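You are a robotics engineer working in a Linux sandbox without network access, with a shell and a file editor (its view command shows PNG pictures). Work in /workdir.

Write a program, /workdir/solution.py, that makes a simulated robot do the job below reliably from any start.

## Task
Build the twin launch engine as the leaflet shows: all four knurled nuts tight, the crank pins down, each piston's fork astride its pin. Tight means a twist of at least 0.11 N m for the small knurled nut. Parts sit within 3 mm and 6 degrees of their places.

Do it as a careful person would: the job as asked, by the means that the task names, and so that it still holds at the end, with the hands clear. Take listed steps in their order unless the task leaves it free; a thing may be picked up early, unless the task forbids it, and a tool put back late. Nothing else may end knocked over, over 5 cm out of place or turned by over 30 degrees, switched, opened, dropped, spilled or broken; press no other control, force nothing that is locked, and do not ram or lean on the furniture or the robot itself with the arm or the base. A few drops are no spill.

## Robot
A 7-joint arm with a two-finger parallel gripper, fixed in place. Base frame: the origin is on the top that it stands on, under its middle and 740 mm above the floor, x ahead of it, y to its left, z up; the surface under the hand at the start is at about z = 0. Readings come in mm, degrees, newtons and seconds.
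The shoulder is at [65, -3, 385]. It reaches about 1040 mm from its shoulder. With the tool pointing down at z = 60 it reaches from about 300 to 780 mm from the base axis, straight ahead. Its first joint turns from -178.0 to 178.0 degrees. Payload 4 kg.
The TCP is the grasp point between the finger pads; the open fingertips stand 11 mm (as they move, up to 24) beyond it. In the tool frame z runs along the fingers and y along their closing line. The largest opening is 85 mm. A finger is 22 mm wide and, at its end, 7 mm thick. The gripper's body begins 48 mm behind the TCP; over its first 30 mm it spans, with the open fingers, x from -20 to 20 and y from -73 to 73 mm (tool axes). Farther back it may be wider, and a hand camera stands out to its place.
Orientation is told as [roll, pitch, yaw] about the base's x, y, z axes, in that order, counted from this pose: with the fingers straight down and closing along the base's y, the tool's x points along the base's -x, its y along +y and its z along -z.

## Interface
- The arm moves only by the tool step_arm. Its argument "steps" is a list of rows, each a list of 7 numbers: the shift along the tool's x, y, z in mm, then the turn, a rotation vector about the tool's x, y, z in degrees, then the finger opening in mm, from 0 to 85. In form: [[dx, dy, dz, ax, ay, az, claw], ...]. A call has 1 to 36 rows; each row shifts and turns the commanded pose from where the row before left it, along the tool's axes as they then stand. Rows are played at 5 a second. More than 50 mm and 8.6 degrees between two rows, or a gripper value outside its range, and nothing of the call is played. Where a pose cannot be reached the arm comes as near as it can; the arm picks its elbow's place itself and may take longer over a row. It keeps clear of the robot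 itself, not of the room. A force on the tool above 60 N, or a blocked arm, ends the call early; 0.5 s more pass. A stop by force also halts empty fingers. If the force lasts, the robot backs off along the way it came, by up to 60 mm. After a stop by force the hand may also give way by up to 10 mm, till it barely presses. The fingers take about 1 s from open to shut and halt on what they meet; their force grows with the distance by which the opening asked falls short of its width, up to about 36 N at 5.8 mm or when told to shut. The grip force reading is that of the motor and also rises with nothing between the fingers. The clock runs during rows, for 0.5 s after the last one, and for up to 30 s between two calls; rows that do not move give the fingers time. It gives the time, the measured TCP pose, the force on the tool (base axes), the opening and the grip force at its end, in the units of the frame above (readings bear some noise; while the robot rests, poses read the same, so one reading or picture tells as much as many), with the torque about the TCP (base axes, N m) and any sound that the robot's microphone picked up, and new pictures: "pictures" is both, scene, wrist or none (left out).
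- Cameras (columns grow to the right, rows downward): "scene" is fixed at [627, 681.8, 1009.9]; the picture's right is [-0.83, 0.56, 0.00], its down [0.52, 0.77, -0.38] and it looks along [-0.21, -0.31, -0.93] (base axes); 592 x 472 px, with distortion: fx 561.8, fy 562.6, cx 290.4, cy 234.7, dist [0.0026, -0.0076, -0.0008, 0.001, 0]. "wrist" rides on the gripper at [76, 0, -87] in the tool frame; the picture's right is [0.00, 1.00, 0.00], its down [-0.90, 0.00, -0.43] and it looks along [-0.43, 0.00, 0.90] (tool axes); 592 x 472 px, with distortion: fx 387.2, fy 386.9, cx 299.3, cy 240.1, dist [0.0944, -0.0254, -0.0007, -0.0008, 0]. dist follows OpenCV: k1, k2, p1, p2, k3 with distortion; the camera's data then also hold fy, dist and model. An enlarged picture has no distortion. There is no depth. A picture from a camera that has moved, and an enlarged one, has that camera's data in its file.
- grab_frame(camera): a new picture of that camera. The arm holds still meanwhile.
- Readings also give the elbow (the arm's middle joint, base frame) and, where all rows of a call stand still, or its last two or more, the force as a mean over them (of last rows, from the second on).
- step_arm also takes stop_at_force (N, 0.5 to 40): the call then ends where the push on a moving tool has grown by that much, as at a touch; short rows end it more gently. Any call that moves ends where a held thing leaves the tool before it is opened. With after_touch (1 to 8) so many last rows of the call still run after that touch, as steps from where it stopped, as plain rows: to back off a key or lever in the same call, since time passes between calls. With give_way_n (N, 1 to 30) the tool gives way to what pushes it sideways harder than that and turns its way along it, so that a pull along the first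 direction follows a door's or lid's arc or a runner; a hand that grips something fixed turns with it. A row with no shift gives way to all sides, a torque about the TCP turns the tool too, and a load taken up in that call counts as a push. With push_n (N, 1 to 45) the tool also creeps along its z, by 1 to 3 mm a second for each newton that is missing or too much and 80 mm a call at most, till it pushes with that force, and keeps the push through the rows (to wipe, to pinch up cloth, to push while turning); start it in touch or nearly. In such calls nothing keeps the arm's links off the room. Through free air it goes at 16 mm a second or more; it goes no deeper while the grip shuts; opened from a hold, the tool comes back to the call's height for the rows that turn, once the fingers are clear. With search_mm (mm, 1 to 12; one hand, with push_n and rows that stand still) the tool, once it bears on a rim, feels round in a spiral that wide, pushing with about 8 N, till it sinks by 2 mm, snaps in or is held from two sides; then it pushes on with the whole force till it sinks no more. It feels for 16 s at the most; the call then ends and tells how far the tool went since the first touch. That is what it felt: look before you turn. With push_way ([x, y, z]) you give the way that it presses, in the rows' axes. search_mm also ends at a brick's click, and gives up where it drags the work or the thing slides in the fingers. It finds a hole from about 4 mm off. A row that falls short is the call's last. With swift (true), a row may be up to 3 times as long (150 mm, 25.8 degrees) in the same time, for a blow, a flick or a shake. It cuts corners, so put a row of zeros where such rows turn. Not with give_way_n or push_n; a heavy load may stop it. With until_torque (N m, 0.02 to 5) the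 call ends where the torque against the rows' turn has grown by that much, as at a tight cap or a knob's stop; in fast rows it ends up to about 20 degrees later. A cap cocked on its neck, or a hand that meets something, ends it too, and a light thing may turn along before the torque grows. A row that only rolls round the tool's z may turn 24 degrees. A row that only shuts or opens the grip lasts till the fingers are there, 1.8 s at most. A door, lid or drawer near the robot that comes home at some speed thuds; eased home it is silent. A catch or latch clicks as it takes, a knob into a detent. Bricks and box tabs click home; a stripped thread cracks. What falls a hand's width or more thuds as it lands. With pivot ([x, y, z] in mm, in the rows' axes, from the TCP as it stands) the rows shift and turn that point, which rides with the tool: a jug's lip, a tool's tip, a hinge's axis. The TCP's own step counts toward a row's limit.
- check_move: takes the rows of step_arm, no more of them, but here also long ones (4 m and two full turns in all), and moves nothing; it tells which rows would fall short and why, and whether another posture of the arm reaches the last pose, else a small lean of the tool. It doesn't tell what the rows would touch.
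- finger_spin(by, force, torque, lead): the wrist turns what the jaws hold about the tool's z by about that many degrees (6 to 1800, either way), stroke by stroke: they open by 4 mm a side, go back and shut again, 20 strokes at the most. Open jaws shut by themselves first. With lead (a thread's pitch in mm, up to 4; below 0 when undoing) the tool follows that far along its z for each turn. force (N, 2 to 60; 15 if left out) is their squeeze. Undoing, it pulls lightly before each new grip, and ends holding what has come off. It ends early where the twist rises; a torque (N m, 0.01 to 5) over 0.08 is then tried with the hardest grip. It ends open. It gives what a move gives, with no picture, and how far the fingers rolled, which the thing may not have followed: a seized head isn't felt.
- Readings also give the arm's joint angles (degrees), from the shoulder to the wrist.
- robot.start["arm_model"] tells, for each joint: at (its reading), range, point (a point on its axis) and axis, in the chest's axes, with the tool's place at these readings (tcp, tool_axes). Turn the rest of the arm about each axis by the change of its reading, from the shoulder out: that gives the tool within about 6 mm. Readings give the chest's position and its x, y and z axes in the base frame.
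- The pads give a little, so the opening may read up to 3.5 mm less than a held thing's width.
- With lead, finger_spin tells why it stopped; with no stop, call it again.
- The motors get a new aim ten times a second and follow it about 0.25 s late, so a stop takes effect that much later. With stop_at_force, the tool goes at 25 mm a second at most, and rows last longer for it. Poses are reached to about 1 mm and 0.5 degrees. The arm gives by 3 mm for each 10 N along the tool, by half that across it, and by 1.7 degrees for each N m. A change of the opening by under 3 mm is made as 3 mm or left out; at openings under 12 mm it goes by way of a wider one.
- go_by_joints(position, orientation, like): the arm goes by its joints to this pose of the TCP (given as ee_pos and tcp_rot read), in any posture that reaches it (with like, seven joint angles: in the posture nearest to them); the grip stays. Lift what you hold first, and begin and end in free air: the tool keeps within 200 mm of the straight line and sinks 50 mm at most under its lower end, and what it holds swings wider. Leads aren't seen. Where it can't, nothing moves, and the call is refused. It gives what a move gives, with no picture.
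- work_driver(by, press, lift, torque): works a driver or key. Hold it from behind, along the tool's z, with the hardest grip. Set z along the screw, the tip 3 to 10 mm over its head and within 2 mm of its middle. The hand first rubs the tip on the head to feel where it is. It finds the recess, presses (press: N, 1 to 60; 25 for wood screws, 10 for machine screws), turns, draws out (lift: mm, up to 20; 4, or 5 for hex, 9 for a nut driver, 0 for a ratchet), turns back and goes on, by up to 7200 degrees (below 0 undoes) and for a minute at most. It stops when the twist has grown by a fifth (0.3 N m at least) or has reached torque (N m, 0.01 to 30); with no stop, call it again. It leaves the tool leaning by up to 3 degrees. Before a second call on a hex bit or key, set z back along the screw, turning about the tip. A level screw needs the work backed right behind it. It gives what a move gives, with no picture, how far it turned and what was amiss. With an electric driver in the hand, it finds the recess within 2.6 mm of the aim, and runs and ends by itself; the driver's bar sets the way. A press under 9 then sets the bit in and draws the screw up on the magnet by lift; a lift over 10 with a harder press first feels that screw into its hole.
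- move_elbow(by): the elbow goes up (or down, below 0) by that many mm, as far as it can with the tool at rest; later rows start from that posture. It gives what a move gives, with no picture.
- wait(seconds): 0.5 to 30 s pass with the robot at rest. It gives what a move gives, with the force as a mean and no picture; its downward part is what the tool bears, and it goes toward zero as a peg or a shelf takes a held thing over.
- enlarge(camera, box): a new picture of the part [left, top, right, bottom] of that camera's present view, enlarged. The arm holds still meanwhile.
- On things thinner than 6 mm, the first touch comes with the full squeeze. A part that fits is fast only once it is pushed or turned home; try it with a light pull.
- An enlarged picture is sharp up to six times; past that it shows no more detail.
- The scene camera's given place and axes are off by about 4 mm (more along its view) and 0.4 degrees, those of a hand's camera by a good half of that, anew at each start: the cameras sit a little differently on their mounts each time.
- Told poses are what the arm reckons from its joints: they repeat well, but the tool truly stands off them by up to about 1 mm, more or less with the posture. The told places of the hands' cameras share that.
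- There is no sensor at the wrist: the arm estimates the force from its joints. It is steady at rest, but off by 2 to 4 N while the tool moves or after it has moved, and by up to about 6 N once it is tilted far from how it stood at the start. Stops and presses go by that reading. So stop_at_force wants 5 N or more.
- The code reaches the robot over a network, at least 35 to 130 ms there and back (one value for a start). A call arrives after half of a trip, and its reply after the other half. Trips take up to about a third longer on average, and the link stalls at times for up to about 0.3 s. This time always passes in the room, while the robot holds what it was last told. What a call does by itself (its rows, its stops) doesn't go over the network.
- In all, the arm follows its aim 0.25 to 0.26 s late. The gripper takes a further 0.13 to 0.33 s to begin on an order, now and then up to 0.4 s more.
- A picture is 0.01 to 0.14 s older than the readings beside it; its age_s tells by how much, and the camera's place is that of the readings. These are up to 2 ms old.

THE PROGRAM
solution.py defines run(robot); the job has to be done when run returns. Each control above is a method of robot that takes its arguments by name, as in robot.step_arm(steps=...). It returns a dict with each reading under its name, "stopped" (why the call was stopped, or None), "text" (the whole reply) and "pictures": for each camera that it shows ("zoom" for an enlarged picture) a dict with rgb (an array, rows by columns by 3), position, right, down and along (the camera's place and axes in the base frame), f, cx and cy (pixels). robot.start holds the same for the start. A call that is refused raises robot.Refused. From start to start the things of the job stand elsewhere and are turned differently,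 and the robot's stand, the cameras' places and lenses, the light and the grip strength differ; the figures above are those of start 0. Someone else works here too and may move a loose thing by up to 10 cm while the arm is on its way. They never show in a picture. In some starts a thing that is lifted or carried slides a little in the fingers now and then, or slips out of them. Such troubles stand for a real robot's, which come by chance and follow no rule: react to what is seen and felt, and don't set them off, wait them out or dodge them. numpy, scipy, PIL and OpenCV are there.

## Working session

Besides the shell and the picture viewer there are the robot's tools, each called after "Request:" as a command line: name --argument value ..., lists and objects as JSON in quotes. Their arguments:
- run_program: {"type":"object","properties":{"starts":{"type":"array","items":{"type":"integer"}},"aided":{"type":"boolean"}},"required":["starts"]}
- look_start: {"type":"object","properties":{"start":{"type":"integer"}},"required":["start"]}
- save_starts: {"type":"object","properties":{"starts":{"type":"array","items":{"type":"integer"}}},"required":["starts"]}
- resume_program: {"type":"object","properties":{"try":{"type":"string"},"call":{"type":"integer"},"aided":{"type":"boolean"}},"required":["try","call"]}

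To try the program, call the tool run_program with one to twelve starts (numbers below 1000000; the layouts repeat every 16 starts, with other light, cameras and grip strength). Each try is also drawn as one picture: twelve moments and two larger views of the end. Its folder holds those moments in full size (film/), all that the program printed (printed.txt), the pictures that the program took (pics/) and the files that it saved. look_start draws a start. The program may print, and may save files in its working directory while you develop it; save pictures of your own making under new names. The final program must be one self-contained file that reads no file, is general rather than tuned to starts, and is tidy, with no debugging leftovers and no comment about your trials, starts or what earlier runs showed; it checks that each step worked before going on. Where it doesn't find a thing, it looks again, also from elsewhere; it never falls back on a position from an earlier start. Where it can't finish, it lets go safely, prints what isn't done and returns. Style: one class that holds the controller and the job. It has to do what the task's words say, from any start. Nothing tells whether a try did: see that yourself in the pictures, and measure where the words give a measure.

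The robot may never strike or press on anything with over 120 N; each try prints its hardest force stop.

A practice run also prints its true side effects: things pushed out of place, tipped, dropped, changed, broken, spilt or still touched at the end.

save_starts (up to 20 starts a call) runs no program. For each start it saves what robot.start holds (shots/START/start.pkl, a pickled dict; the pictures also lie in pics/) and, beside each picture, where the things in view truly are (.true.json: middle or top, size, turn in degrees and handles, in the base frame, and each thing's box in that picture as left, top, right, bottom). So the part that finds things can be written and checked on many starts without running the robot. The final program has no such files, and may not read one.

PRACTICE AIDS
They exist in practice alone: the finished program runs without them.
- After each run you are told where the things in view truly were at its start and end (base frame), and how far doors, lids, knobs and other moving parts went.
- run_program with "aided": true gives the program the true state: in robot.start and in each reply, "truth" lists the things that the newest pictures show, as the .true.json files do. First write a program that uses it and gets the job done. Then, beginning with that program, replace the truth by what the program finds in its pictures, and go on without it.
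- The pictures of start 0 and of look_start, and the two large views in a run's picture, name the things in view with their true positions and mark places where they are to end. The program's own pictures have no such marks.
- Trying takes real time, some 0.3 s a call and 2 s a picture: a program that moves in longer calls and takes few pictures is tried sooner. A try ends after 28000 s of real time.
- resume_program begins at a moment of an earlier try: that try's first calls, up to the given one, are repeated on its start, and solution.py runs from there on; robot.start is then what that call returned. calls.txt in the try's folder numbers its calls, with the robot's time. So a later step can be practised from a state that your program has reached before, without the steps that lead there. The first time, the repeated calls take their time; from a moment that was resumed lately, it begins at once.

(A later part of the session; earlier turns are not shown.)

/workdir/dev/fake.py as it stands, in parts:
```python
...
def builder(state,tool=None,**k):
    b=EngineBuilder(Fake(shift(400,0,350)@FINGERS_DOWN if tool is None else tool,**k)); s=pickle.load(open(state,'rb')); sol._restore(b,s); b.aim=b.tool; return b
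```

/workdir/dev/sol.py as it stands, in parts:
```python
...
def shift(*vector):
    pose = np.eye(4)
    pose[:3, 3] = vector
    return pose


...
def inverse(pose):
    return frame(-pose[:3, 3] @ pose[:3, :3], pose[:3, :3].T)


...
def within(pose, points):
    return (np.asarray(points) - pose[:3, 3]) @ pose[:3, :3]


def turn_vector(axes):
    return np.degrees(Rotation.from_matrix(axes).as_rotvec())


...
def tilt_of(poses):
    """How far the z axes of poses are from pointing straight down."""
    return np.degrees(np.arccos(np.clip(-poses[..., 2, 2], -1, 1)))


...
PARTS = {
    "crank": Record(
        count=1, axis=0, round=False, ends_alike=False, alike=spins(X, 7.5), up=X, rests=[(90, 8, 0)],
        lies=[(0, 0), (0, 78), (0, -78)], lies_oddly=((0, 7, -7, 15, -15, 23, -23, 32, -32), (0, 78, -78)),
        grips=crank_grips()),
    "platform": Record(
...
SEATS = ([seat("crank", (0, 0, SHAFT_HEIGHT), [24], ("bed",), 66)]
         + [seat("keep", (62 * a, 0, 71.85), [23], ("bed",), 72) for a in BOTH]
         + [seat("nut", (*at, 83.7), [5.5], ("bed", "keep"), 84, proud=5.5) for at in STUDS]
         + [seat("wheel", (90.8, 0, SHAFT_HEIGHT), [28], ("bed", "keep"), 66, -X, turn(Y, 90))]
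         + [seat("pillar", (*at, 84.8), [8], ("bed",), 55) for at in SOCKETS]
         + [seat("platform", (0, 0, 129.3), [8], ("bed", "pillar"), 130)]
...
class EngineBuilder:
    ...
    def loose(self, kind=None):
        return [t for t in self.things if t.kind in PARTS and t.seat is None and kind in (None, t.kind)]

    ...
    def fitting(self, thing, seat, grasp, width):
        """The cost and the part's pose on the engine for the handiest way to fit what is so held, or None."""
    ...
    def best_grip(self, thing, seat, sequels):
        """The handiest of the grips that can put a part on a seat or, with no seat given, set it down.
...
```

```bash
cd /workdir; cat src/50_arm.py
```

```text
class EngineBuilder:
    """The controller and the job."""

    def __init__(self, robot):
        self.robot = robot
        self.take_in(robot.start)
        self.aim = self.tool
        self.claw = FULL_OPENING
        self.mount = np.eye(4)
        self.kit = self.bed = self.wood = self.held = self.grasp = self.width = None
        self.things = [self.new_thing("stand", np.eye(4))]
        self.last_seen = None
        self.former, self.decoys, self.barred = [], [], []
        self.engine_lost, self.trouble = False, "it could not be gripped handily"

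    @staticmethod
    def new_thing(kind, pose, shape=None):
        return Record(kind=kind, shape=shape or SHAPES[kind], pose=pose, seat=None, failures=0)

    def others(self, thing):
        return [other for other in self.things if other is not thing and other is not self.held]

    def loose(self, kind=None):
        return [t for t in self.things if t.kind in PARTS and t.seat is None and kind in (None, t.kind)]

    def fitted(self, kind):
        return [t for t in self.things if t.kind == kind and (t.seat or kind == "bed")]

    # ------------------------------------------------------------ the arm

    def take_in(self, reply):
        self.reply = reply
        axes = Rotation.from_euler("xyz", reply["tcp_rot"], degrees=True).as_matrix()
        self.tool = frame(reply["ee_pos"], axes) @ FINGERS_DOWN
        self.joints = np.array(reply["joint angles"], float)
        self.opening = float(reply["opening"])

    def call(self, control, **arguments):
        """Calls a control of the robot. Losing the held part interrupts whatever was going on."""
        self.take_in(getattr(self.robot, control)(**arguments))
        if self.reply["stopped"]:
            self.aim = self.tool
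        if self.held:
            self.held.pose = self.tool @ self.grasp
            if "left the tool" in self.reply["text"] or not self.grip_holds():
                log("  slip", self.opening, self.reply["finger_force"], within(self.kit, self.held.pose[:3, 3]))
                self.lose(self.held, "slipped out of the fingers")
        return self.reply

    def grip_holds(self):
        return -4.5 < self.opening - self.width < 3

    def rows_to(self, goal, stride):
        """Rows of step_arm for a straight move, and where they end: shifts go by tenths of a mm."""
        start = pose = self.aim
        way, swing = goal[:3, 3] - start[:3, 3], turn_vector(start[:3, :3].T @ goal[:3, :3])
        count = int(max(1, np.ceil(length(way) / stride), np.ceil(length(swing) / min(8, 1 + stride / 3))))
        rows = []
        for share in np.linspace(0, 1, count + 1)[1:]:
            step = np.round(within(pose, start[:3, 3] + share * way), 1)
            twist = np.round(turn_vector(pose[:3, :3].T @ (start @ turn(swing, share))[:3, :3]), 2)
            rows.append([*step.tolist(), *twist.tolist(), self.claw])
            pose = pose @ shift(*step) @ turn(twist, 1)
        return rows, pose

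    def move(self, goal, stride=20, **options):
        """Moves the tool straight to a pose. Tells whether it got there without a stop."""
        rows, end = self.rows_to(goal, stride)
        for first in range(0, len(rows), 36):
            reply = self.call("step_arm", steps=rows[first:first + 36], **options)
            if reply["stopped"] or "out of reach" in reply["text"]:
                self.aim = self.tool
                return False
        self.aim = end
        return True

    def set_claw(self, opening):
        self.claw = float(np.clip(opening, 0, FULL_OPENING))
        self.call("step_arm", steps=[[0, 0, 0, 0, 0, 0, self.claw]] * 3)

    def hand(self, tool):
        return self.new_thing("hand", tool, hand_shape(round(self.opening)))

    # ------------------------------------------------------------ room to move

    def room(self, points, skip=None, most=40.0):
        """Each point's distance from the mat, the walls and the known things."""
        result = np.minimum(points[:, 2], most)
        if self.kit is not None:
            result = np.minimum(result, (WALLS - within(self.kit, points)[:, :2]).min(1))
        low, high = points.min(0) - most, points.max(0) + most
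        for thing in self.others(skip):
            middle = carry(thing.pose, thing.shape.middle)
            if length(np.clip(middle, low, high) - middle) < thing.shape.radius:
                local = within(thing.pose, points)
                near = np.flatnonzero(solid_distance(thing.shape.bounds, local) < result)
                if len(near):
                    result[near] = np.minimum(result[near], distance(thing.shape, local[near]))
        return result

    def hand_room(self, tool, opening, skip=None):
        shape = hand_shape(round(min(opening, FULL_OPENING)))
        return (self.room(carry(tool, shape.probes), skip, 20.0) - shape.room).min()

    def arm_room(self, joints):
        """The room left around the arm, whose elbow and wrist stand out to both sides."""
        elbow, wrist, tool = arm_links(joints)
        rails = [np.linspace(carry(elbow, 45 * side * Y), wrist[:3, 3], 8) for side in BOTH]
        spine = np.vstack([np.linspace(SHOULDER, elbow[:3, 3], 9)[4:], *rails, carry(wrist, [-35 * Y, 35 * Y]),
                           carry(tool, [-270 * Z, -230 * Z])])
        return self.room(spine, most=80.0).min() - 50

    def posture(self, tool):
        """The cost and the joint angles of the handiest posture for a pose, or None."""
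        if any(length(tool[:3, 3] - pose[:3, 3]) < 30 and (tool * pose)[:3, :3].sum() > 2.95 for pose in self.barred):
            return None
        return next((found for found in postures(tool) if self.arm_room(found[1]) > 5), None)

    def load_points(self):
        """Points on the hand and on what it holds, in the tool's frame."""
        points = hand_shape(round(self.opening)).probes[::3]
        return np.vstack([points, carry(self.grasp, self.held.shape.points[::4])]) if self.held else points

    def line_is_clear(self, start, goal):
        """Whether a straight move keeps clear, or at least comes no nearer to things than its ends."""
        points, way = self.load_points(), goal[:3, 3] - start[:3, 3]
        rooms = [self.room(carry(start, points) + share * way, most=8.0).min()
                 for share in np.linspace(0, 1, 2 + int(length(way) / 15))]
        return min(rooms) > min(5, rooms[0] - 0.5, rooms[-1] - 0.5)

    def swing_is_clear(self, start, first, last):
        """Whether hand, load and arm keep well clear on a joint move from a tool pose."""
        points, origin = self.load_points(), arm_links(first)[2][:3, 3]
        floor = 95 if length(arm_links(last)[2][:3, 3] - origin) > 90 else 30
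        least = min(0, self.arm_room(first) - 2)
        for share in np.linspace(0, 1, 4 + int(np.abs(last - first).max() / 5)):
            joints = first + share * (last - first)
            placed = carry(arm_links(joints)[2], points) + (start[:3, 3] - origin) * (1 - share)
            if placed[:, 2].min() < floor or self.room(placed, most=16.0).min() < 15 or self.arm_room(joints) < least:
                return False
        return True

    def swing(self, goal, joints, halvings=4):
        """A joint move. One that the robot refuses as too wide is made in halves."""
        angles = Rotation.from_matrix((goal @ FINGERS_DOWN)[:3, :3]).as_euler("xyz", degrees=True)
        try:
            reply = self.call("go_by_joints", position=goal[:3, 3].tolist(), orientation=angles.tolist(),
                              like=joints.tolist())
        except self.robot.Refused:
            log("  ref", halvings, self.joints.round(), joints.round())
            half = (self.joints + joints) / 2
            return (halvings > 0 and self.swing_is_clear(self.tool, self.joints, joints)
                    and self.swing(arm_links(half)[2], half, halvings - 1) and self.swing(goal, joints, halvings - 1))
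        if reply["stopped"]:
            raise InterruptedError("the arm met something on its way")
        self.aim = goal
        return True

    def raised(self, tool, joints, height):
        """A pose lifted to a height, drawn in or out so that the arm neither folds nor meets things; and its joints."""
        inward, least = unit((SHOULDER - tool[:3, 3]) * (1, 1, 0)), min(0, self.arm_room(joints) - 2)
        paths = [np.linspace(tool, shift(*(drawn * inward + (height - tool[2, 3]) * Z)) @ tool, 6)
                 for drawn in (0, 30, -30, 60, -60, 100, -100, 150) if tool[2, 3] < height - 5]
        for path in sorted(paths, key=lambda path: max(440, reach_left(path).max()) // 8):
            near = min((q for _, q in postures(path[-1])), key=lambda q: length(q - joints), default=None)
            if near is not None and self.arm_room(near) > least and self.line_is_clear(tool, path[-1]):
                return path[-1], near
        return tool, joints

    def rise(self, height):
        self.move(self.raised(self.aim, self.joints, height)[0])

    def descend(self, goal):
        """Goes down to a pose. At a touch it goes back up, and notes the place as one to look at."""
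        start = self.aim
        if self.move(goal, stop_at_force=15):
            return True
        self.last_seen = goal[:3, 3]
        self.move(start)
        return False

    def travel(self, goal):
        """Takes the tool to a pose in free air: up as far as needed, across, and down.

        Where no single joint move gets across, it goes by way of a posture high over the table.
        """
        final = self.posture(goal)
        routes = [(None, height) for height in (0, 120, 150, 180, 210, 250, 290, 340)]
        routes += itertools.product((0.5, 0, 1, None), (150, 250, 340, 420))
        refusals = 0
        for detour, height in routes if final else ():
            stops = [self.raised(self.aim, self.joints, height), self.raised(goal, final[1], height)]
            (up, first), (over, last) = stops
            if detour is not None:
                x, y, _ = (1 - detour) * up[:3, 3] + detour * over[:3, 3] - SHOULDER
                high = np.array([np.degrees(np.arctan2(y, x)), 15, 0, 85, 0, 75, (first[6] + last[6]) / 2])
                stops.insert(1, (arm_links(high)[2], high))
            if all(self.swing_is_clear(*start, end[1]) for start, end in zip(stops, stops[1:])):
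                if up is not self.aim and not self.move(up):
                    return False
                if all(self.swing_is_clear(self.tool, self.joints, q) and self.swing(tool, q) for tool, q in stops[1:]):
                    return over is goal or self.descend(goal)
                refusals += 1
                if refusals > 3:
                    break
        return False

    # ------------------------------------------------------------ looking

    def snap(self, points=None, camera="wrist"):
        """An enlarged picture that holds the points, or the camera's whole view."""
        lens = self.robot.start["pictures"][camera]
        size = np.array(lens["rgb"].shape[1::-1])
        low, high = np.zeros(2), size
        if points is not None:
            eye = Record(pose=self.tool @ CAMERA @ self.mount, f=lens["f"], centre=np.array([lens["cx"], lens["cy"]]))
            pixels = np.clip(project(eye, points), 0, size)
            half = size / 2 * np.clip(((np.ptp(pixels, axis=0) + 16) / size).max(), 1 / 6, 1)
            middle = np.clip((pixels.min(0) + pixels.max(0)) / 2, half, size - half)
            low, high = middle - half, middle + half
        picture = self.robot.enlarge(camera=camera, box=[int(edge) for edge in (*low, *high)])["pictures"]["zoom"]
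        if camera != "wrist":
            return make_view(picture)
        view = make_view(picture, self.mount)
        view.tool = view.told @ inverse(CAMERA)
        view.blockers = [self.hand(view.tool)]
        return view

    def snap_thing(self, thing, margin=5.0):
        """A picture of a thing, taken once the arm has come to rest."""
        self.call("wait", seconds=0.5)
        points = carry(thing.pose, thing.shape.edges)
        return self.snap(np.vstack([points + margin * side * way for side in BOTH for way in (X, Y)]))

    def eye_poses(self, eye, target, yaws=range(0, 360, 30)):
        """Tool poses, with their costs, that have the camera at a place and the target in its clear view."""
        outward = unit((eye - SHOULDER) * (1, 1, 0))
        for lean, yaw in itertools.product((0, 15, -15, 30, 45), yaws):
            camera = frame(eye, (turn(np.cross(outward, Z), lean) @ turn(Z, yaw) @ FINGERS_DOWN @ CAMERA)[:3, :3])
            right, down, along = within(camera, target)
            if along > 0 and abs(right) < 0.3 * along and -0.3 * along < down < 0.15 * along:
                yield abs(lean) / 40 + np.hypot(right, down) / along, camera @ inverse(CAMERA)

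    def go_to_best(self, options):
        """Travels to the handiest of some tool poses, each given with a cost of its own."""
        rated = []
        for cost, tool in sorted(options, key=lambda option: option[0]):
            reached = self.posture(tool)
            if reached and self.hand_room(tool, self.opening) > 12:
                rated.append((cost + reached[0] + np.abs(reached[1] - self.joints).max() / 300, tool))
            if len(rated) > 12:
                break
        return any(self.travel(tool) for _, tool in sorted(rated, key=lambda option: option[0])[:3])

    def look_from(self, eye, target, yaws=range(0, 360, 30)):
        return self.go_to_best(self.eye_poses(eye, target, yaws))

    def look_at(self, points, far, earlier=(), skip=None):
        """Brings the camera to where it sees the points well, and from a side unlike the earlier views'."""
        target, options = points.mean(0), []
        points = points[::1 + len(points) // 40]
        for slant, heading, extra in itertools.product((22, 38, 8), range(0, 360, 30), (0, 70)):
            way = carry(turn(Z, heading) @ turn(Y, slant), Z)
            eye = target + (far + extra) * way
            unseen = blocked(Record(pose=shift(*eye), blockers=[]), points, self.others(skip)).mean()
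            like = sum(max(0, 1 - angle_between(way, unit(view.pose[:3, 3] - target)) / 45) for view in earlier)
            options += [(cost + 5 * unseen + 5 * like + extra / 100 + abs(slant - 25) / 40, tool)
                        for cost, tool in self.eye_poses(eye, target, [heading + 180, heading + 90, heading - 90, heading])]
        return self.go_to_best(options)
```

```bash
cd /workdir; cat dev/fake.py; cat dev/r4.py; cat dev/r3.py; cat dev/build.sh; cat src/20_models.py
```

```text
from ov import *
import sol
sol.log=lambda *a: print(*map(sol._fmt,a))
class Fake:
    class Refused(Exception): pass
    def __init__(self, tool, joints=None, opening=85):
        self.tool=tool; self.q=postures(tool)[0][1] if joints is None else np.array(joints); self.o=opening; self.start=self.reply(); self.trace=[]
    def reply(self):
        return {'ee_pos':self.tool[:3,3].tolist(),'tcp_rot':Rotation.from_matrix((self.tool@FINGERS_DOWN)[:3,:3]).as_euler('xyz',degrees=True).tolist(),'joint angles':list(self.q),'opening':self.o,'stopped':None,'text':'','finger_force':0}
    def step_arm(self,steps,**k):
        for r in steps: self.tool=self.tool@shift(*r[:3])@turn(np.array(r[3:6]),1)
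        p=postures(self.tool)
        if p: self.q=min((q for _,q in p),key=lambda q:length(q-self.q))
        self.trace.append(('step',self.tool[:3,3].round())); return self.reply()
    def go_by_joints(self,position,orientation,like):
        self.tool=frame(position,Rotation.from_euler('xyz',orientation,degrees=True).as_matrix())@FINGERS_DOWN; self.q=np.array(like); self.trace.append(('swing',self.tool[:3,3].round(),self.q.round())); return self.reply()
    def wait(self,seconds): return self.reply()
def builder(state,tool=None,**k):
    b=EngineBuilder(Fake(shift(400,0,350)@FINGERS_DOWN if tool is None else tool,**k)); s=pickle.load(open(state,'rb')); sol._restore(b,s); b.aim=b.tool; return b


def run(robot):
    b = _builder(robot)
    step, survey = b.step, b.survey
    def logged(seat):
        b.done = next(i for i, s in enumerate(SEATS) if s is seat)
        if b.done == 0 and not _os.path.exists('first'): open('first', 'w'); _save(b)
        log('== seat', seat.kind, seat.pose[:3, 3])
        try:
            ok = step(seat); b.done += ok
            return ok
        finally:
            _save(b)
    b.step = logged
    b.build()
    log('END', getattr(b, 'done', None))


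def run(robot):
    b = _builder(robot)
    for seat in SEATS[b.done:b.done + _MORE]:
        for k in range(_TRIES):
            log('== seat', seat.kind, seat.pose[:3, 3]); ok = b.attempt(b.step, seat); b.done += ok; _save(b)
            if ok: break
        else: break
    b.persist(2, b.stand_back)
    log('END', b.done)
_MORE, _TRIES = 1, 7
#!/bin/bash
# usage: build.sh [dev override file [state pickle]]
cd /workdir; cat src/*.py dev/devtools.py > dev/sol.py; cp dev/sol.py solution.py
if [ -n "$2" ]; then echo "_STATE = '$(base64 -w0 $2)'" >> solution.py; else echo "_STATE = None" >> solution.py; fi
if [ -n "$1" ]; then cat "$1" >> solution.py; fi

# ---------------------------------------------------------------- the kit
# Kit frame: on the mat under the engine's middle, x towards the FLY WHEEL label, z up.

BOARD_TOP, SHAFT_HEIGHT, SOCKET_TOP = 12.0, 66.0, 45.3
STUDS = [(62 * a, 21 * b) for a in BOTH for b in BOTH]
SOCKETS = [(43 * a, 21 * b) for a in BOTH for b in BOTH]
PILLAR_STANDS = [(x, y) for x in (-203, -156) for y in (-43, -93)]
PISTON_HOLDERS = [(195, 50), (285, 50)]
CRANK_REST, PLATFORM_REST, WHEEL_REST = (-12, -140), (-262, 57), (170, -140)
STOWED = ([("pillar", (*at, 60.5)) for at in PILLAR_STANDS] + [("piston", (*at, 12.5)) for at in PISTON_HOLDERS]
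          + [("platform", (*PLATFORM_REST, 24))])
LEAFLET_SLOPE = turn(X, 57)
WALLS = (660, 545)

SHAPES = {
    "bed": make_shape(
        [box("grey", 114.8, 59.8, (12, 26)), box("red", 77, 35.7, (26, 36)),
         box("label", (82.3, 108), (-51, -27), (25.9, 26.05))]
        + [box("red", (54.1 * a, 69.9 * a), 29.9, (36, SHAFT_HEIGHT)) for a in BOTH]
        + [rod("hole", 5.2, 54 * a, 70 * a, (0, SHAFT_HEIGHT), axis=0) for a in BOTH]
        + [rod("steel", 2.5, SHAFT_HEIGHT, 88.7, at, bevel=1.2) for at in STUDS]
        + [rod("red", 7.87, 36, SOCKET_TOP, at) for at in SOCKETS]
        + [rod("hole", 3.7, 36, SOCKET_TOP, at, bevel=-1.15) for at in SOCKETS]
        + [rod("steel", 2.3, 36, 39, (22 * a, 30 * b)) for a in BOTH for b in BOTH], 1.5),
    "board": make_shape([box("wood", 370, (-190, 120), (0, BOARD_TOP))], 2.0),
    "rests": make_shape(
        [rod("block", 11.7, 12, 21.3, at) for at in PILLAR_STANDS]
        + [rod("hole", 3.8, 12, 21.3, at) for at in PILLAR_STANDS]
        + [box("block", 12.7, 17.3, (12, 32.2), shift(*at, 0)) for at in PISTON_HOLDERS]
        + [box("hole", 3.8, 9.4, (12, 32.2), shift(*at, 0)) for at in PISTON_HOLDERS]
        + [box("block", (56 * a, 68 * a), 14, (12, 34), shift(*CRANK_REST, 0)) for a in BOTH]
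        + [rod("hole", 5.2, 56 * a + CRANK_REST[0], 68 * a + CRANK_REST[0], (CRANK_REST[1], 34), axis=0)
           for a in BOTH]
        + [box("block", (46.3 * a, 53.5 * a), 34, (12, 19), shift(*PLATFORM_REST, 0)) for a in BOTH]
        + [box("block", 13.2, (22.5 * a, 30.2 * a), (12, 18), shift(*WHEEL_REST, 0)) for a in BOTH]
        + [box("block", (11.7 * a, 15.7 * a), 14, (12, 23), shift(*WHEEL_REST, 0)) for a in BOTH], 2.0),
    "leaflet": make_shape([box("paper", 213, (0, 300), (-5, 0), LEAFLET_SLOPE)], 6.0),
    "sill": make_shape([box("paper", (615, WALLS[0]), (-800, 90), (405, 455))], 20.0),
    "stand": make_shape([box("dark", (-90, 122), (-130, 215), (65, 102)), rod("grey", 110, 0, 65),
                         rod("dark", 33, 100, 1000, (-45, 165)), rod("paper", 55, 100, 440, (60, 0))], 20.0),
    "crank": make_shape(
        [rod("brass", 9.9, -8, 8, axis=0), rod("steel", 5, -14, 14, axis=0),
         rod("steel", 5, -80.3, -34, axis=0, bevel=1), rod("steel", 5, 34, 105.5, axis=0, bevel=1),
         rod("steel", 8, 72.2, 79.8, axis=0)]
        + [rod("steel", 8, 47 * a, 51.5 * a, axis=0) for a in BOTH]
        + [rod("steel", 4, 18 * a, 30 * a, (0, -9), axis=0) for a in BOTH]
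        + [rod("steel", radius, low * a, (low + 5.8) * a, (0, drop), axis=0) for a in BOTH
           for low in (13.1, 29.1) for radius, drop in ((9.8, 0), (8, -9))]),
    "keep": make_shape(
        [box("brass", 7.85, (12 * a, 28.85 * a), 5.85) for a in BOTH]
        + [box("brass", 7.85, 12, 5.85), box("hole", 7.85, 5.35, (-5.85, -0.7)), rod("brass", 2.9, 5.85, 9)]
        + [rod("hole", 2.95, -5.85, 5.85, (0, 21 * a)) for a in BOTH]),
    "nut": make_shape([rod("brass", 8.43, -4, 6), rod("brass", 5.8, -6, -3), rod("hole", 2.82, -6, 6)], 0.7),
    "wheel": make_shape(
        [rod("steel", 35.9, -8.1, 8.1, bevel=0.8), rod("red", 26.9, -8.15, 8.15), rod("steel", 11, -11, 11),
         rod("hole", 5.2, -11, 11, bevel=-1.1)], 1.3),
    "pillar": make_shape([rod("steel", 6, -39.5, 39.5), rod("steel", 3.55, -47.5, 47.5, bevel=1.15)]),
    "platform": make_shape(
        [box("red", 54, 28, 5)] + [rod("hole", 12.2, -5, 5, (24 * a, 0)) for a in BOTH]
        + [rod("hole", 3.85, -5, 5, at) for at in SOCKETS], 1.3),
    "cylinder": make_shape(
        [rod("brass", 12, 0, 10, bevel=1.5), rod("stave", 18, 11, 47), rod("hole", 10.2, 0, 51, bevel=-1.5)]
        + [rod("brass", 18.8, low, low + 4) for low in (7, 47)]
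        + [rod("brass", 18.25, low, low + 2.5) for low in (17, 38.5)], 1.3),
    "piston": make_shape(
        [box("brass", 3.25, 8.6, (0, 19)), box("hole", 3.25, 4.3, (0, 13)), rod("steel", 3.5, 19, 88),
         rod("steel", 9.95, 88, 103.5, bevel=0.6), rod("steel", 4, 100, 149, bevel=1.1)]
        + [rod("dark", 10, low, low + 1.2) for low in (93.5, 98.5)]),
    "head": make_shape(
        [rod("brass", 10, 0, 8, bevel=1.2), rod("brass", 19, 6, 11, bevel=0.6),
         rod("brass", 9, 9, 21, bevel=0.6), rod("hole", 4.5, 0, 21)]),
}


# ---------------------------------------------------------------- the robot

SHOULDER = np.array([60.0, 0.0, 385.0])
UPPER_ARM, FOREARM, HAND = 421.0, 314.5, 309.5
FINGERS_DOWN = turn(Y, 180)
CAMERA = frame([75.7, 0, -87], turn(Y, -25.45)[:3, :3] @ turn(Z, 90)[:3, :3])
FULL_OPENING = 85.0


def fingertip(opening):
    """How far the fingertips stand beyond the TCP; the linkage pushes them out as it shuts."""
    return np.sqrt(57.5 ** 2 - (opening / 2 - 5.7) ** 2) - 33.0


def link(half_width, half_thickness, start, end):
    """A bar of the finger linkage between two (y, z) pivots."""
    way = np.subtract(end, start)
    pose = shift(0, *start) @ turn(X, np.degrees(np.arctan2(way[1], way[0])))
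    return box("dark", half_width, (-half_thickness, length(way) + half_thickness), half_thickness, pose)


@lru_cache(None)
def hand_shape(opening):
    """The gripper at an opening. Its probes are points with the room that each one needs."""
    half, tip = opening / 2, fingertip(opening)
    swing = np.radians(-6.7 + 46 * (1 - opening / FULL_OPENING))
    knuckle = np.array([30.6 + 31.7 * np.cos(swing), -83.5 + 31.7 * np.sin(swing)])
    pads, links = [], []
    for side in BOTH:
        mirror = np.array([side, 1])
        heel, toe = mirror * (half + 25.5, tip - 51), mirror * (half + 7.5, tip - 44.5)
        pads += [box("dark", 11, (side * half, side * (half + 7.5)), (tip - 37.5, tip)),
                 box("dark", 8, (side * (half + 7.5), side * (half + 13)), (tip - 40, tip - 9))]
        links += [link(13.5, 6, toe, heel), link(19.5, 6, mirror * (13.2, -77.5), toe),
                  link(13.5, 6, mirror * knuckle, heel)]
    body = [box("dark", 19, 42, (-80, -64)), box("dark", 30, 42, (-100, -80)), rod("dark", 46, -250, -100),
            box("dark", (62, 100), 16, (-122, -84)), box("dark", (-68, -30), 20, (-128, -80)),
            box("paper", (40, 85), 46, (-170, -138))]
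    shape = make_shape(pads + links, 2.0)
    groups = [(make_shape(solids, step).points, room)
              for solids, step, room in ((pads, 1.6, 0.0), (links, 3.5, 2.5), (body, 5.0, 5.0))]
    shape.probes = np.vstack([points for points, _ in groups])
    shape.room = np.concatenate([np.full(len(points), room) for points, room in groups])
    return shape


def arm_links(joints):
    """The poses of elbow, wrist and tool at the given joint angles. Elbow and wrist bend about y."""
    q = joints
    elbow = shift(*SHOULDER) @ turn(Z, q[0]) @ turn(Y, q[1]) @ shift(0, 0, UPPER_ARM) @ turn(Z, -q[2])
    wrist = elbow @ turn(Y, q[3]) @ shift(0, 0, FOREARM) @ turn(Z, -q[4])
    return elbow, wrist, wrist @ turn(Y, q[5]) @ turn(Z, 180 - q[6]) @ shift(0, 0, HAND)


def reach_left(tools):
    """How much farther the arm could stretch at tool poses."""
    return UPPER_ARM + FOREARM - 4 - length(tools[..., :3, 3] - HAND * tools[..., :3, 2] - SHOULDER)


def postures(tool):
    """Joint angles that reach a tool pose, each with how awkward it is: best with the elbow high and off the mast."""
    reach = carry(tool, -HAND * Z) - SHOULDER
    span = length(reach)
    if span < 268 or reach_left(tool) < 0:
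        return []
    bend = 180 - np.degrees(np.arccos((UPPER_ARM ** 2 + FOREARM ** 2 - span ** 2) / (2 * UPPER_ARM * FOREARM)))
    lift = np.degrees(np.arccos((UPPER_ARM ** 2 + span ** 2 - FOREARM ** 2) / (2 * UPPER_ARM * span)))
    highest = carry(turn(unit(np.cross(reach, Z)), lift), reach / span)
    found = []
    for swivel in (0, -20, 20, -40, 40):
        upper = carry(turn(reach / span, swivel), highest)
        q = [np.degrees(np.arctan2(upper[1], upper[0])), angle_between(upper, Z)]
        if upper[:2] @ reach[:2] < 0:
            q = [np.degrees(np.arctan2(-upper[1], -upper[0])), -q[1]]
        axes = turn(Z, q[0]) @ turn(Y, q[1])
        fore = within(axes, reach - UPPER_ARM * upper)
        q += [-np.degrees(np.arctan2(fore[1], fore[0])), bend]
        rest = (axes @ turn(Z, -q[2]) @ turn(Y, bend)).T @ tool
        for side in BOTH:
            wrist = np.degrees([-np.arctan2(side * rest[1, 2], side * rest[0, 2]),
                                side * np.arccos(np.clip(rest[2, 2], -1, 1)),
                                np.arctan2(side * rest[2, 1], side * rest[2, 0])])
            if (np.abs([q[0], q[2], *wrist]) < (165, 120, 160, 112, 160)).all():
                awkward = (abs(swivel) / 40 + (wrist[0] / 110) ** 2 + max(0, 30 - abs(wrist[1])) / 12
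                           + max(0, 35 - bend) / 20 + max(0, bend - 118) / 14
                           + max(0, abs(wrist[2]) - 120) / 60 + max(0, q[0] - 76) / 8)
                found.append((awkward, np.array([*q, *wrist])))
    return sorted(found, key=lambda entry: entry[0])
```

View /workdir/runs/052_start77/film.png

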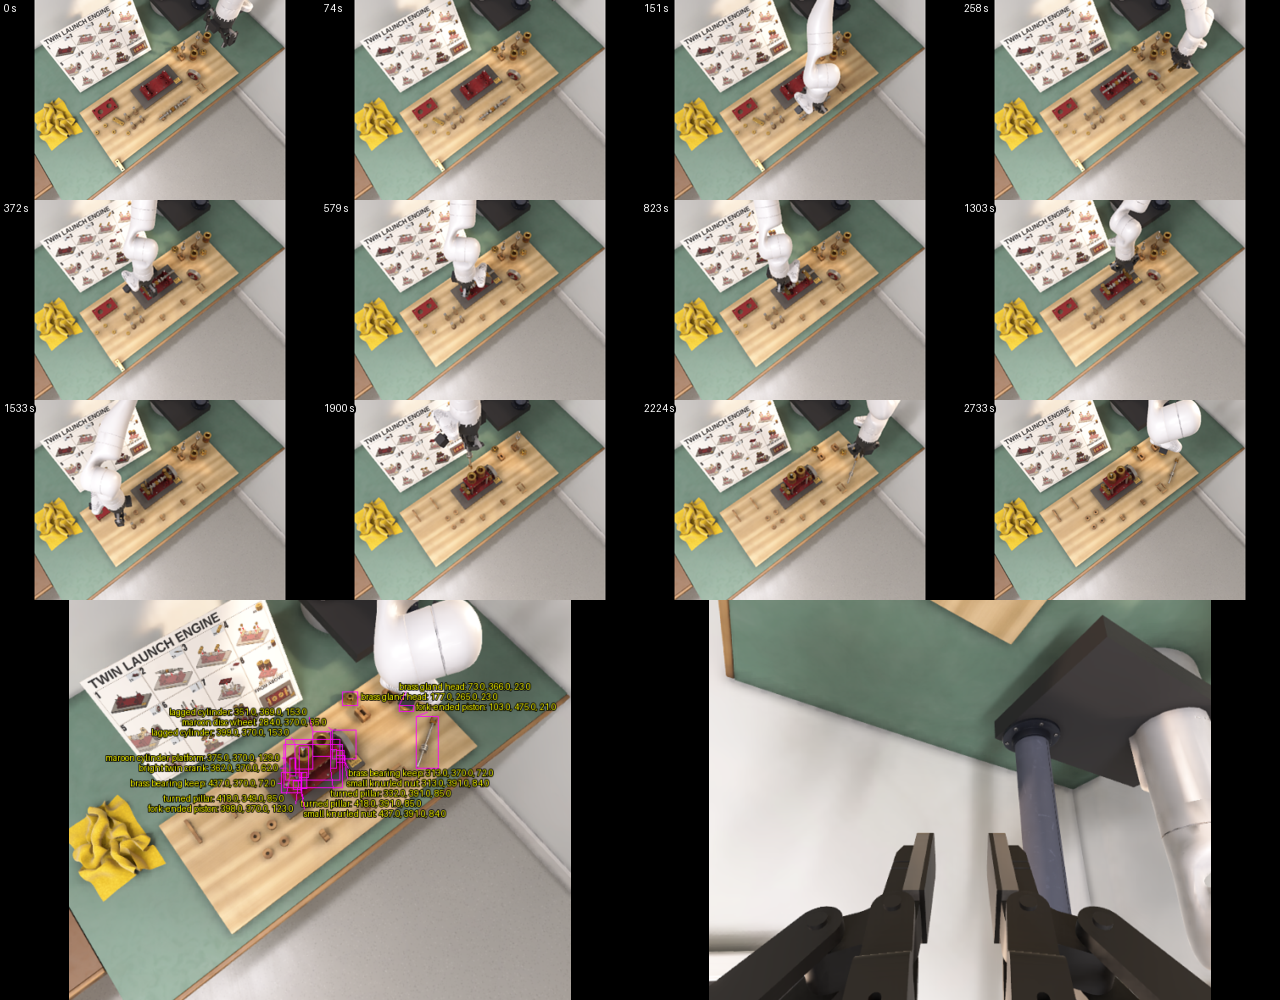

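```bash
cd /workdir; export OMP_NUM_THREADS=1 OPENBLAS_NUM_THREADS=1; cat > dev/t77.py <<'E'
from fake import *
import sys
for st in ('0893','0936','0963','1015','1140'):
    b=builder(f'../runs/052_start77/state_{st}.pkl')
    seat=SEATS[16]
    print('state',st,'barred',len(b.barred), 'kit', b.kit[:3,3].round(), turn_vector(b.kit[:3,:3]).round())
    for t in b.loose('piston'):
        print(' piston',within(b.kit,t.pose[:3,3]).round(1),(t.pose[:3,2]@b.kit[:3,:3]).round(2),(t.pose[:3,0]@b.kit[:3,:3]).round(2))
        seq={}
        p=b.best_grip(t,seat,seq)
        print('  plan',p and (round(p.cost,2),tilt_of(p.tool).round(1)))
        if p:
            g=inverse(p.tool)@t.pose
            print('  grasp',g.round(2)[:3])
            for d in ((0,0,0),(4.5,0,-5.2),(2.4,0,-2.4)):
                f=b.fitting(t,seat,shift(*d)@g,8)
                print('   fitting',d,f and round(f[0],2))
b=builder(f'../runs/052_start77/state_1015.pkl'); t=b.loose('piston')[0]
rows={}
for n,g in enumerate(PARTS['piston'].grips):
    f=b.fitting(t,SEATS[16],inverse(g.pose),8)
    ang=n//(13*6)*15; pitch=(n//6)%13*15-90
    rows.setdefault(ang,{}).setdefault(pitch,[]).append(f is not None)
for a,r in rows.items(): print(a,' '.join(f"{p}:{sum(v)}" for p,v in r.items()))
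E
cd dev; PYTHONPATH=. python t77.py
```

```text
Traceback (most recent call last):
  File "/workdir/dev/t77.py", line 1, in <module>
    from fake import *
  File "/workdir/dev/fake.py", line 1, in <module>
    from ov import *
  File "/workdir/dev/ov.py", line 3, in <module>
    from sol import *
  File "/workdir/dev/sol.py", line 9, in <module>
    import cv2
ModuleNotFoundError: No module named 'cv2'
```

```bash
cd /workdir/dev; echo $PYTHONPATH; which python python3; export OMP_NUM_THREADS=1 OPENBLAS_NUM_THREADS=1; python t77.py
```

```text
/bin/python
/bin/python3
state 0893 barred 0 kit [375. 369.  -0.] [  0.  -0. 180.]
state 0936 barred 0 kit [375. 369.  -0.] [  0.  -0. 180.]
 piston [ 342.8 -100.3   22.8] [-1. -0. -0.] [ 0.   -0.97  0.26]
  plan (np.float64(10.67), np.float64(45.2))
  grasp [[  -0.18   -0.68    0.71 -101.12]
 [  -0.97    0.26   -0.      0.  ]
 [  -0.18   -0.68   -0.71  122.59]]
   fitting (0, 0, 0) 4.1
   fitting (4.5, 0, -5.2) None
   fitting (2.4, 0, -2.4) None
state 0963 barred 0 kit [375. 369.  -0.] [  0.  -0. 180.]
 piston [ 207.3 -100.2   22. ] [1.   0.   0.07] [-0.02  0.97  0.26]
  plan (np.float64(10.96), np.float64(40.7))
  grasp [[  -0.18   -0.68    0.71 -101.12]
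 [  -0.97    0.26   -0.      0.  ]
 [  -0.18   -0.68   -0.71  122.59]]
   fitting (0, 0, 0) 4.1
   fitting (4.5, 0, -5.2) None
   fitting (2.4, 0, -2.4) None
state 1015 barred 0 kit [375. 369.  -0.] [  0.  -0. 180.]
 piston [332.7 -67.6  21. ] [-0.86 -0.49  0.1 ] [ 0.5  -0.87 -0.  ]
  plan (np.float64(7.03), np.float64(39.5))
  grasp [[   0.     -0.71    0.71 -101.12]
 [  -1.     -0.     -0.      0.  ]
 [  -0.     -0.71   -0.71  122.59]]
   fitting (0, 0, 0) 3.86
   fitting (4.5, 0, -5.2) None
   fitting (2.4, 0, -2.4) None
state 1140 barred 0 kit [375. 369.  -0.] [  0.  -0. 180.]
 piston [336.1 -65.5  15.6] [-0.86 -0.5   0.09] [0.08 0.04 1.  ]
  plan (np.float64(5.82), np.float64(39.7))
  grasp [[  -0.71    0.      0.71 -101.12]
 [  -0.      1.      0.     -0.  ]
 [  -0.71   -0.     -0.71  122.59]]
   fitting (0, 0, 0) 3.64
   fitting (4.5, 0, -5.2) None
   fitting (2.4, 0, -2.4) None
0 -90:0 -75:0 -60:0 -45:0 -30:5 -15:6 0:6 15:6 30:5 45:4 60:3 75:4 90:0
15 -90:0 -75:0 -60:0 -45:0 -30:5 -15:6 0:6 15:6 30:5 45:4 60:3 75:4 90:0
30 -90:0 -75:0 -60:0 -45:0 -30:5 -15:6 0:6 15:6 30:5 45:4 60:0 75:0 90:0
45 -90:0 -75:0 -60:0 -45:0 -30:5 -15:6 0:6 15:6 30:5 45:0 60:0 75:0 90:0
60 -90:0 -75:0 -60:0 -45:0 -30:5 -15:6 0:6 15:6 30:5 45:0 60:0 75:0 90:0
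75 -90:0 -75:0 -60:0 -45:0 -30:5 -15:6 0:6 15:6 30:5 45:4 60:0 75:0 90:0
90 -90:0 -75:0 -60:0 -45:0 -30:5 -15:6 0:6 15:6 30:5 45:4 60:3 75:0 90:0
105 -90:0 -75:0 -60:0 -45:0 -30:5 -15:6 0:6 15:6 30:5 45:4 60:3 75:0 90:0
120 -90:0 -75:0 -60:0 -45:0 -30:5 -15:6 0:6 15:6 30:5 45:4 60:3 75:4 90:0
135 -90:0 -75:0 -60:0 -45:0 -30:5 -15:6 0:6 15:6 30:5 45:4 60:3 75:4 90:0
150 -90:0 -75:0 -60:0 -45:0 -30:5 -15:6 0:6 15:6 30:5 45:4 60:3 75:4 90:0
165 -90:0 -75:0 -60:0 -45:0 -30:5 -15:6 0:6 15:6 30:5 45:4 60:3 75:4 90:0
```

```bash
cd /workdir; cat dev/ov.py; ls runs/052_start77/pics | awk -F_ '$1>=995 && $1<=1012' | head -30; ls runs/052_start77/pics | wc -l; sed -n 995,1016p runs/052_start77/calls.txt | cut -c1-140; cat src/30_sight.py
```

```text
import sys, json, glob, pickle; sys.path.insert(0,'/workdir/dev')
from mont import mont
from sol import *
np.set_printoptions(precision=2, suppress=True, linewidth=200)
def thing(kind,pose): return Record(kind=kind,shape=SHAPES[kind],pose=pose)
def draw(v, things, up=1, blockers=(), col=(255,0,255)):
    im=cv2.resize(v.rgb,None,fx=up,fy=up,interpolation=cv2.INTER_CUBIC)
    for t in things:
        p,w,s=outline(t.shape,within(t.pose,v.pose[:3,3])); p=carry(t.pose,p[0][s[0]])
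        p=p[within(v.pose,p)[:,2]>5]
        if len(blockers): p=p[~blocked(v,p,[b for b in blockers if b is not t])]
        q=project(v,p); q=q[inside(v,q,0)]
        q=np.round((q+.5)*up-.5).astype(int); im[q[:,1],q[:,0]]=col
    return im
def crop(v,im,point,half,up=1):
    c=(project(v,np.asarray(point,float))+.5)*up; return cv2.getRectSubPix(im,(2*half,2*half),tuple(map(float,c)))
def loadpic(run,n):
    f=glob.glob(f'{run}/pics/{n:03d}_zoom.png')[0]; d=json.load(open(f[:-4]+'.json')); d['rgb']=cv2.imread(f)[...,::-1].copy(); return d
def views_of(run,calls,b,opening=85):
    import re
    P=sorted(int(re.search(r'(\d+)_zoom',f).group(1)) for f in glob.glob(run+'/pics/*_zoom.png'))
    E=[int(l.split()[0]) for l in open(run+'/calls.txt') if 'enlarge' in l]; E=E[len(E)-len(P):]; out=[]
    for c in calls:
        if c in E:
            v=make_view(loadpic(run,P[E.index(c)]),b.mount); v.tool=v.told@inverse(CAMERA); v.blockers=[Record(kind='hand',shape=hand_shape(round(opening)),pose=v.tool)]; out.append(v)
    return out
1001_zoom.json
1001_zoom.png
1006_zoom.json
1006_zoom.png
1011_zoom.json
1011_zoom.png
998_zoom.json
998_zoom.png
618
995 2208.6 s enlarge
996 2217.1 s go_by_joints
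997 2218.1 s wait
998 2218.2 s enlarge
999 2224.2 s step_arm
1000 2233.3 s go_by_joints
1001 2237.6 s step_arm
1002 2238.6 s wait
1003 2238.7 s enlarge
1004 2240.5 s step_arm
1005 2242.3 s step_arm
1006 2244.4 s step_arm
1007 2245.4 s wait
1008 2245.5 s enlarge
1009 2257.7 s go_by_joints
1010 2258.8 s wait
1011 2258.8 s enlarge
1012 2260.4 s step_arm
1013 2261.9 s step_arm
1014 2263.5 s step_arm
1015 2264.8 s step_arm
1016 2267.0 s step_arm

# ---------------------------------------------------------------- pictures

def make_view(picture, mount=np.eye(4)):
    """A picture with its camera's pose and the edge data that the fits use."""
    left, _, right = np.linalg.svd(np.array([picture["right"], picture["down"], picture["along"]]).T)
    told = frame(picture["position"], left @ right)
    view = Record(rgb=picture["rgb"], told=told, pose=told @ mount, f=picture["f"], blockers=[],
                  centre=np.array([picture["cx"], picture["cy"]]), size=np.array(picture["rgb"].shape[1::-1]))
    smooth = cv2.GaussianBlur(np.sqrt(view.rgb.astype(np.float32) + 8), (0, 0), 0.9)
    gx, gy = cv2.Sobel(smooth, -1, 1, 0, scale=1 / 8), cv2.Sobel(smooth, -1, 0, 1, scale=1 / 8)
    view.tensor = np.dstack([(gx * gx - gy * gy).sum(2), 2 * (gx * gy).sum(2)])
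    view.noise = max(0.04, float(np.sqrt(np.median((gx * gx + gy * gy).sum(2)))))
    view.gaps = view.tints = None
    return view


def project(view, points):
    local = within(view.pose, points)
    return local[..., :2] / np.maximum(local[..., 2:], 1.0) * view.f + view.centre


def inside(view, pixels, border=3):
    half = (view.size - 1) / 2
    return (np.abs(pixels[..., 0] - half[0]) < half[0] - border) & (np.abs(pixels[..., 1] - half[1]) < half[1] - border)


def pixels_per_mm(view, point):
    return view.f / length(point - view.pose[:3, 3])


def on_level(view, pixels, height):
    """Where the rays through pixels meet a level plane."""
    ways = np.insert((np.asarray(pixels) - view.centre) / view.f, 2, 1, -1) @ view.pose[:3, :3].T
    return view.pose[:3, 3] + ways * (height - view.pose[2, 3]) / np.minimum(ways[..., 2:], -0.05)


def edge_gaps(view):
    """For eight edge directions, each pixel's distance from the nearest such edge."""
    if view.gaps is None:
        strength = np.sqrt(length(view.tensor)) / view.noise
        normal = np.arctan2(view.tensor[..., 1], view.tensor[..., 0]) / 2
        dx, dy = [(50 * strength * f(normal)).astype(np.int16) for f in (np.cos, np.sin)]
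        edges = cv2.Canny(dx, dy, 140, 230, L2gradient=True) > 0
        bins = [edges & (np.cos(2 * (normal - k * np.pi / 8)) > 0.65) for k in range(8)]
        view.gaps = np.stack([4 * np.minimum(cv2.distanceTransform(np.uint8(~b), cv2.DIST_L2, 3), 63.75)
                              for b in bins]).astype(np.uint8)
    return view.gaps


def blocked(view, points, blockers, swell=0.0):
    """Which points are hidden from the camera by the given things or the view's own blockers."""
    result = np.zeros(len(points), bool)
    eye = view.pose[:3, 3]
    for thing, extra in [(t, swell) for t in blockers] + [(t, swell + 1) for t in view.blockers]:
        result |= hidden(thing.shape, within(thing.pose, points), within(thing.pose, eye), extra)
    return result


def seen_edges(view, shape, pose, blockers, spacing=0.0):
    """The points, directions and spacing of the shape's edges that this view can show."""
    spacing = max(spacing, 2 / pixels_per_mm(view, carry(pose, shape.middle)))
    every = int(spacing / shape.step) | 1
    points, ways, shows = outline(shape, within(pose, view.pose[:3, 3]), every)
    points, ways = carry(pose, points[shows]), ways[shows[0]] @ pose[:3, :3].T
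    shows = inside(view, project(view, points))
    shows[shows] = ~blocked(view, points[shows], blockers)
    return points[shows], ways[shows], shape.step * every


def find_edges(view, points, ways, spacing, reach):
    """Looks across each model edge, up to about reach mm, for the picture's three likeliest edges.

    Gives their offsets in mm and strengths, and the way in space that the offsets measure.
    """
    local = within(view.pose, points)
    scale = view.f / np.maximum(local[:, 2], 1.0)
    pixels = project(view, points)
    along = (project(view, points + 0.1 * ways) - pixels) * 10
    normal = unit(along)[:, ::-1] * (-1, 1)
    reach = max(reach * np.median(scale), 1.5)
    steps = np.arange(-int(1.6 * reach) - 2, int(1.6 * reach) + 3)
    at = (pixels[:, None] + steps[:, None] * normal[:, None]).astype(np.float32)
    tensor = cv2.remap(view.tensor, at[..., 0], at[..., 1], cv2.INTER_LINEAR)
    nx, ny = normal[:, :1], normal[:, 1:]
    edge = np.sqrt(np.maximum(tensor[..., 0] * (nx * nx - ny * ny) + tensor[..., 1] * 2 * nx * ny, 0))
    before, here, after = edge[:, :-2], edge[:, 1:-1], edge[:, 2:]
    offset = steps[1:-1] + np.clip((before - after) / np.minimum(2 * (before - 2 * here + after), -1e-9), -0.5, 0.5)
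    contrast = np.maximum(here - 1.5 * view.noise, 0) * ((here >= before) & (here > after))
    strength = contrast / (contrast + 0.25)
    best = np.arange(len(points))[:, None], np.argsort(-strength / (1 + (offset / reach) ** 2), 1)[:, :3]
    across = np.c_[normal, -(normal * local[:, :2]).sum(1) / np.maximum(local[:, 2], 1.0)] @ view.pose[:3, :3].T
    return Record(offset=offset[best] / scale[:, None], strength=strength[best], across=across,
                  extent=spacing * np.minimum(length(along) / scale, 1), blur=np.hypot(0.25, 0.7 / scale))


def best_step(rows, found, prior, strayed, reach):
    """The change of the unknowns that lays most model edges on found ones, tried from many sides.

    Each row tells how an edge point moves across its edge with the unknowns.
    """
    offset, strength, extent, blur = (np.concatenate([getattr(f, name) for f in found])
                                      for name in ("offset", "strength", "extent", "blur"))
    scatter = np.linalg.inv(rows.T @ (rows * extent[:, None]) / (extent.sum() + 1) * 5 / reach ** 2 + prior)
    steps = np.random.default_rng(0).normal(size=(1 if reach < 0.5 else 16, len(prior)))
    steps = steps @ np.linalg.cholesky(scatter).T * (np.arange(len(steps)) > 0)[:, None]
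    for width in reach * np.array([0.6, 0.45, 0.35, 0.25, 0.2, 0.15, 0.15]):
        miss = offset - (steps @ rows.T)[..., None]
        match = strength / (1 + miss ** 2 / (2 * blur ** 2 + width ** 2)[:, None]) ** 2
        share = match ** 3
        miss, match = (miss * share).sum(2) / (share.sum(2) + 1e-30), match.max(2)
        weight = match * extent / blur ** 2
        normal = (rows.T * weight[:, None]) @ rows + prior
        pull = (weight * miss) @ rows - (steps + strayed) @ prior
        steps = steps + np.linalg.solve(normal, pull[..., None])[..., 0]
    best = np.argmax(match @ extent - 0.25 * ((steps + strayed) @ prior * (steps + strayed)).sum(1))
    return Record(step=steps[best], score=match[best] @ extent / (extent.sum() + 10), extent=extent.sum())


def leeway(position, tilt, axes=np.eye(3)):
    """A prior for fit(): how far (mm, degrees) a pose may stray along and about the given axes."""
    spreads = np.r_[np.broadcast_to(position, 3), np.radians(np.broadcast_to(tilt, 3))]
    both = np.kron(np.eye(2), axes)
    return both @ np.diag(spreads ** -2.0) @ both.T


FREE, LEVEL = leeway(10, 30), leeway(10, (0.02, 0.02, 30))
COARSE, FINE = (4, 2, 1, 0.4), (1.5, 0.8, 0.4)


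def view_slack(view, point, calibrate):
    """A prior for a view's own shift. It is looser along the view, where a small error of size tells much."""
    way = point - view.pose[:3, 3]
    along = np.outer(unit(way), unit(way))
    return (np.eye(3) - along) / 0.5 ** 2 + along / (0.5 if calibrate else 0.008 * length(way)) ** 2


def fit(views, shape, start, blockers=(), prior=FREE, reaches=FINE, calibrate=False):
    """Moves a shape till its edges lie on the pictures' edges.

    Each of several views may be shifted a little, since the arm stands off its told poses.
    To calibrate, the hand camera's seat on its mount is fitted too.
    """
    common = 12 if calibrate else 6
    slack = [view_slack(view, start[:3, 3], calibrate) for view in views if len(views) > 1]
    prior = block_diag(prior, *[leeway(2, 0.23)] * calibrate, *slack)
    unknowns = np.zeros(len(prior))
    result = Record(score=0.0, extent=0.0)
    for reach in reaches:
        pose, rows, found = nudged(start, unknowns[:6]), [], []
        for number, view in enumerate(views):
            own = slice(common + 3 * number, common + 3 * number + 3)
            if calibrate:
                view.pose = view.told @ nudged(np.eye(4), unknowns[6:12])
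            points, ways, spacing = seen_edges(view, shape, shift(*unknowns[own]) @ pose if slack else pose,
                                               blockers, reach * (1 + calibrate))
            if len(points):
                found.append(find_edges(view, points, ways, spacing, reach))
                across = found[-1].across
                local = across @ view.pose[:3, :3]
                rows.append(np.zeros((len(points), len(unknowns))))
                rows[-1][:, :6] = np.c_[across, np.cross(points - pose[:3, 3], across)]
                if calibrate:
                    rows[-1][:, 6:12] = -np.c_[local, np.cross(within(view.pose, points), local)]
                if slack:
                    rows[-1][:, own] = across
        if rows:
            result = best_step(np.vstack(rows), found, prior, unknowns, reach)
            unknowns += result.step
    result.pose = nudged(start, unknowns[:6])
    result.mount = nudged(np.eye(4), unknowns[6:12]) if calibrate else None
    return result


def sweep(views, shape, poses, offsets, tolerance, budget=120):
    """Rough edge score of every pose at every offset from it: an array, poses by offsets."""
    poses = np.asarray(poses)
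    total, count = np.zeros((len(poses), len(offsets))), np.full((len(poses), 1), 0.3 * budget)
    every = max(1, (len(shape.edges) + len(shape.flanks)) // (2 * budget))
    middle = carry(poses[0], shape.middle)
    for view in views:
        gaps, scale = edge_gaps(view), pixels_per_mm(view, middle)
        worth = np.exp(-0.5 * (np.arange(256) / (4 * max(tolerance * scale, 1))) ** 2).astype(np.float32)
        moves = np.round(project(view, middle + offsets) - project(view, middle)).astype(int) @ (1, view.size[0])
        points, ways, shows = outline(shape, [within(p, view.pose[:3, 3]) for p in poses], every)
        points = points @ poses[:, :3, :3].transpose(0, 2, 1) + poses[:, None, :3, 3]
        pixels = project(view, points)
        along = project(view, points + ways @ poses[:, :3, :3].transpose(0, 2, 1)) - pixels
        bins = np.round(np.arctan2(along[..., 0], -along[..., 1]) * 8 / np.pi).astype(int) % 8
        places = np.round(pixels).astype(int) @ (1, view.size[0]) + bins * view.size.prod()
        weights = np.float32(length(along) / scale * shows * inside(view, pixels))
        count += weights.sum(1, keepdims=True)
        for number, weight in enumerate(weights):
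            used = weight > 0
            total[number] += weight[used] @ worth.take(gaps.take(places[number, used, None] + moves, mode="clip"))
    return total / count


def best_of(scores, poses, offsets, count):
    """The best offset of each of the count best poses."""
    return [shift(*offsets[scores[k].argmax()]) @ poses[k] for k in np.argsort(-scores.max(1))[:count]]


def red_patches(view, height):
    """The middles of the picture's maroon patches on a level plane, the largest first."""
    red, green, blue = np.moveaxis(cv2.blur(view.rgb, (3, 3)).astype(float), 2, 0)
    labels, count = ndimage.label(ndimage.binary_closing((red > 1.7 * green + 8) & (red > 1.5 * blue), iterations=2))
    patches = []
    for number in range(1, count + 1):
        pixels = np.argwhere(labels == number)[:, ::-1]
        middle = on_level(view, pixels.mean(0), height)
        patches.append((len(pixels) / pixels_per_mm(view, middle) ** 2, middle))
    return [middle for area, middle in sorted(patches, key=lambda patch: -patch[0]) if area > 1500]
```

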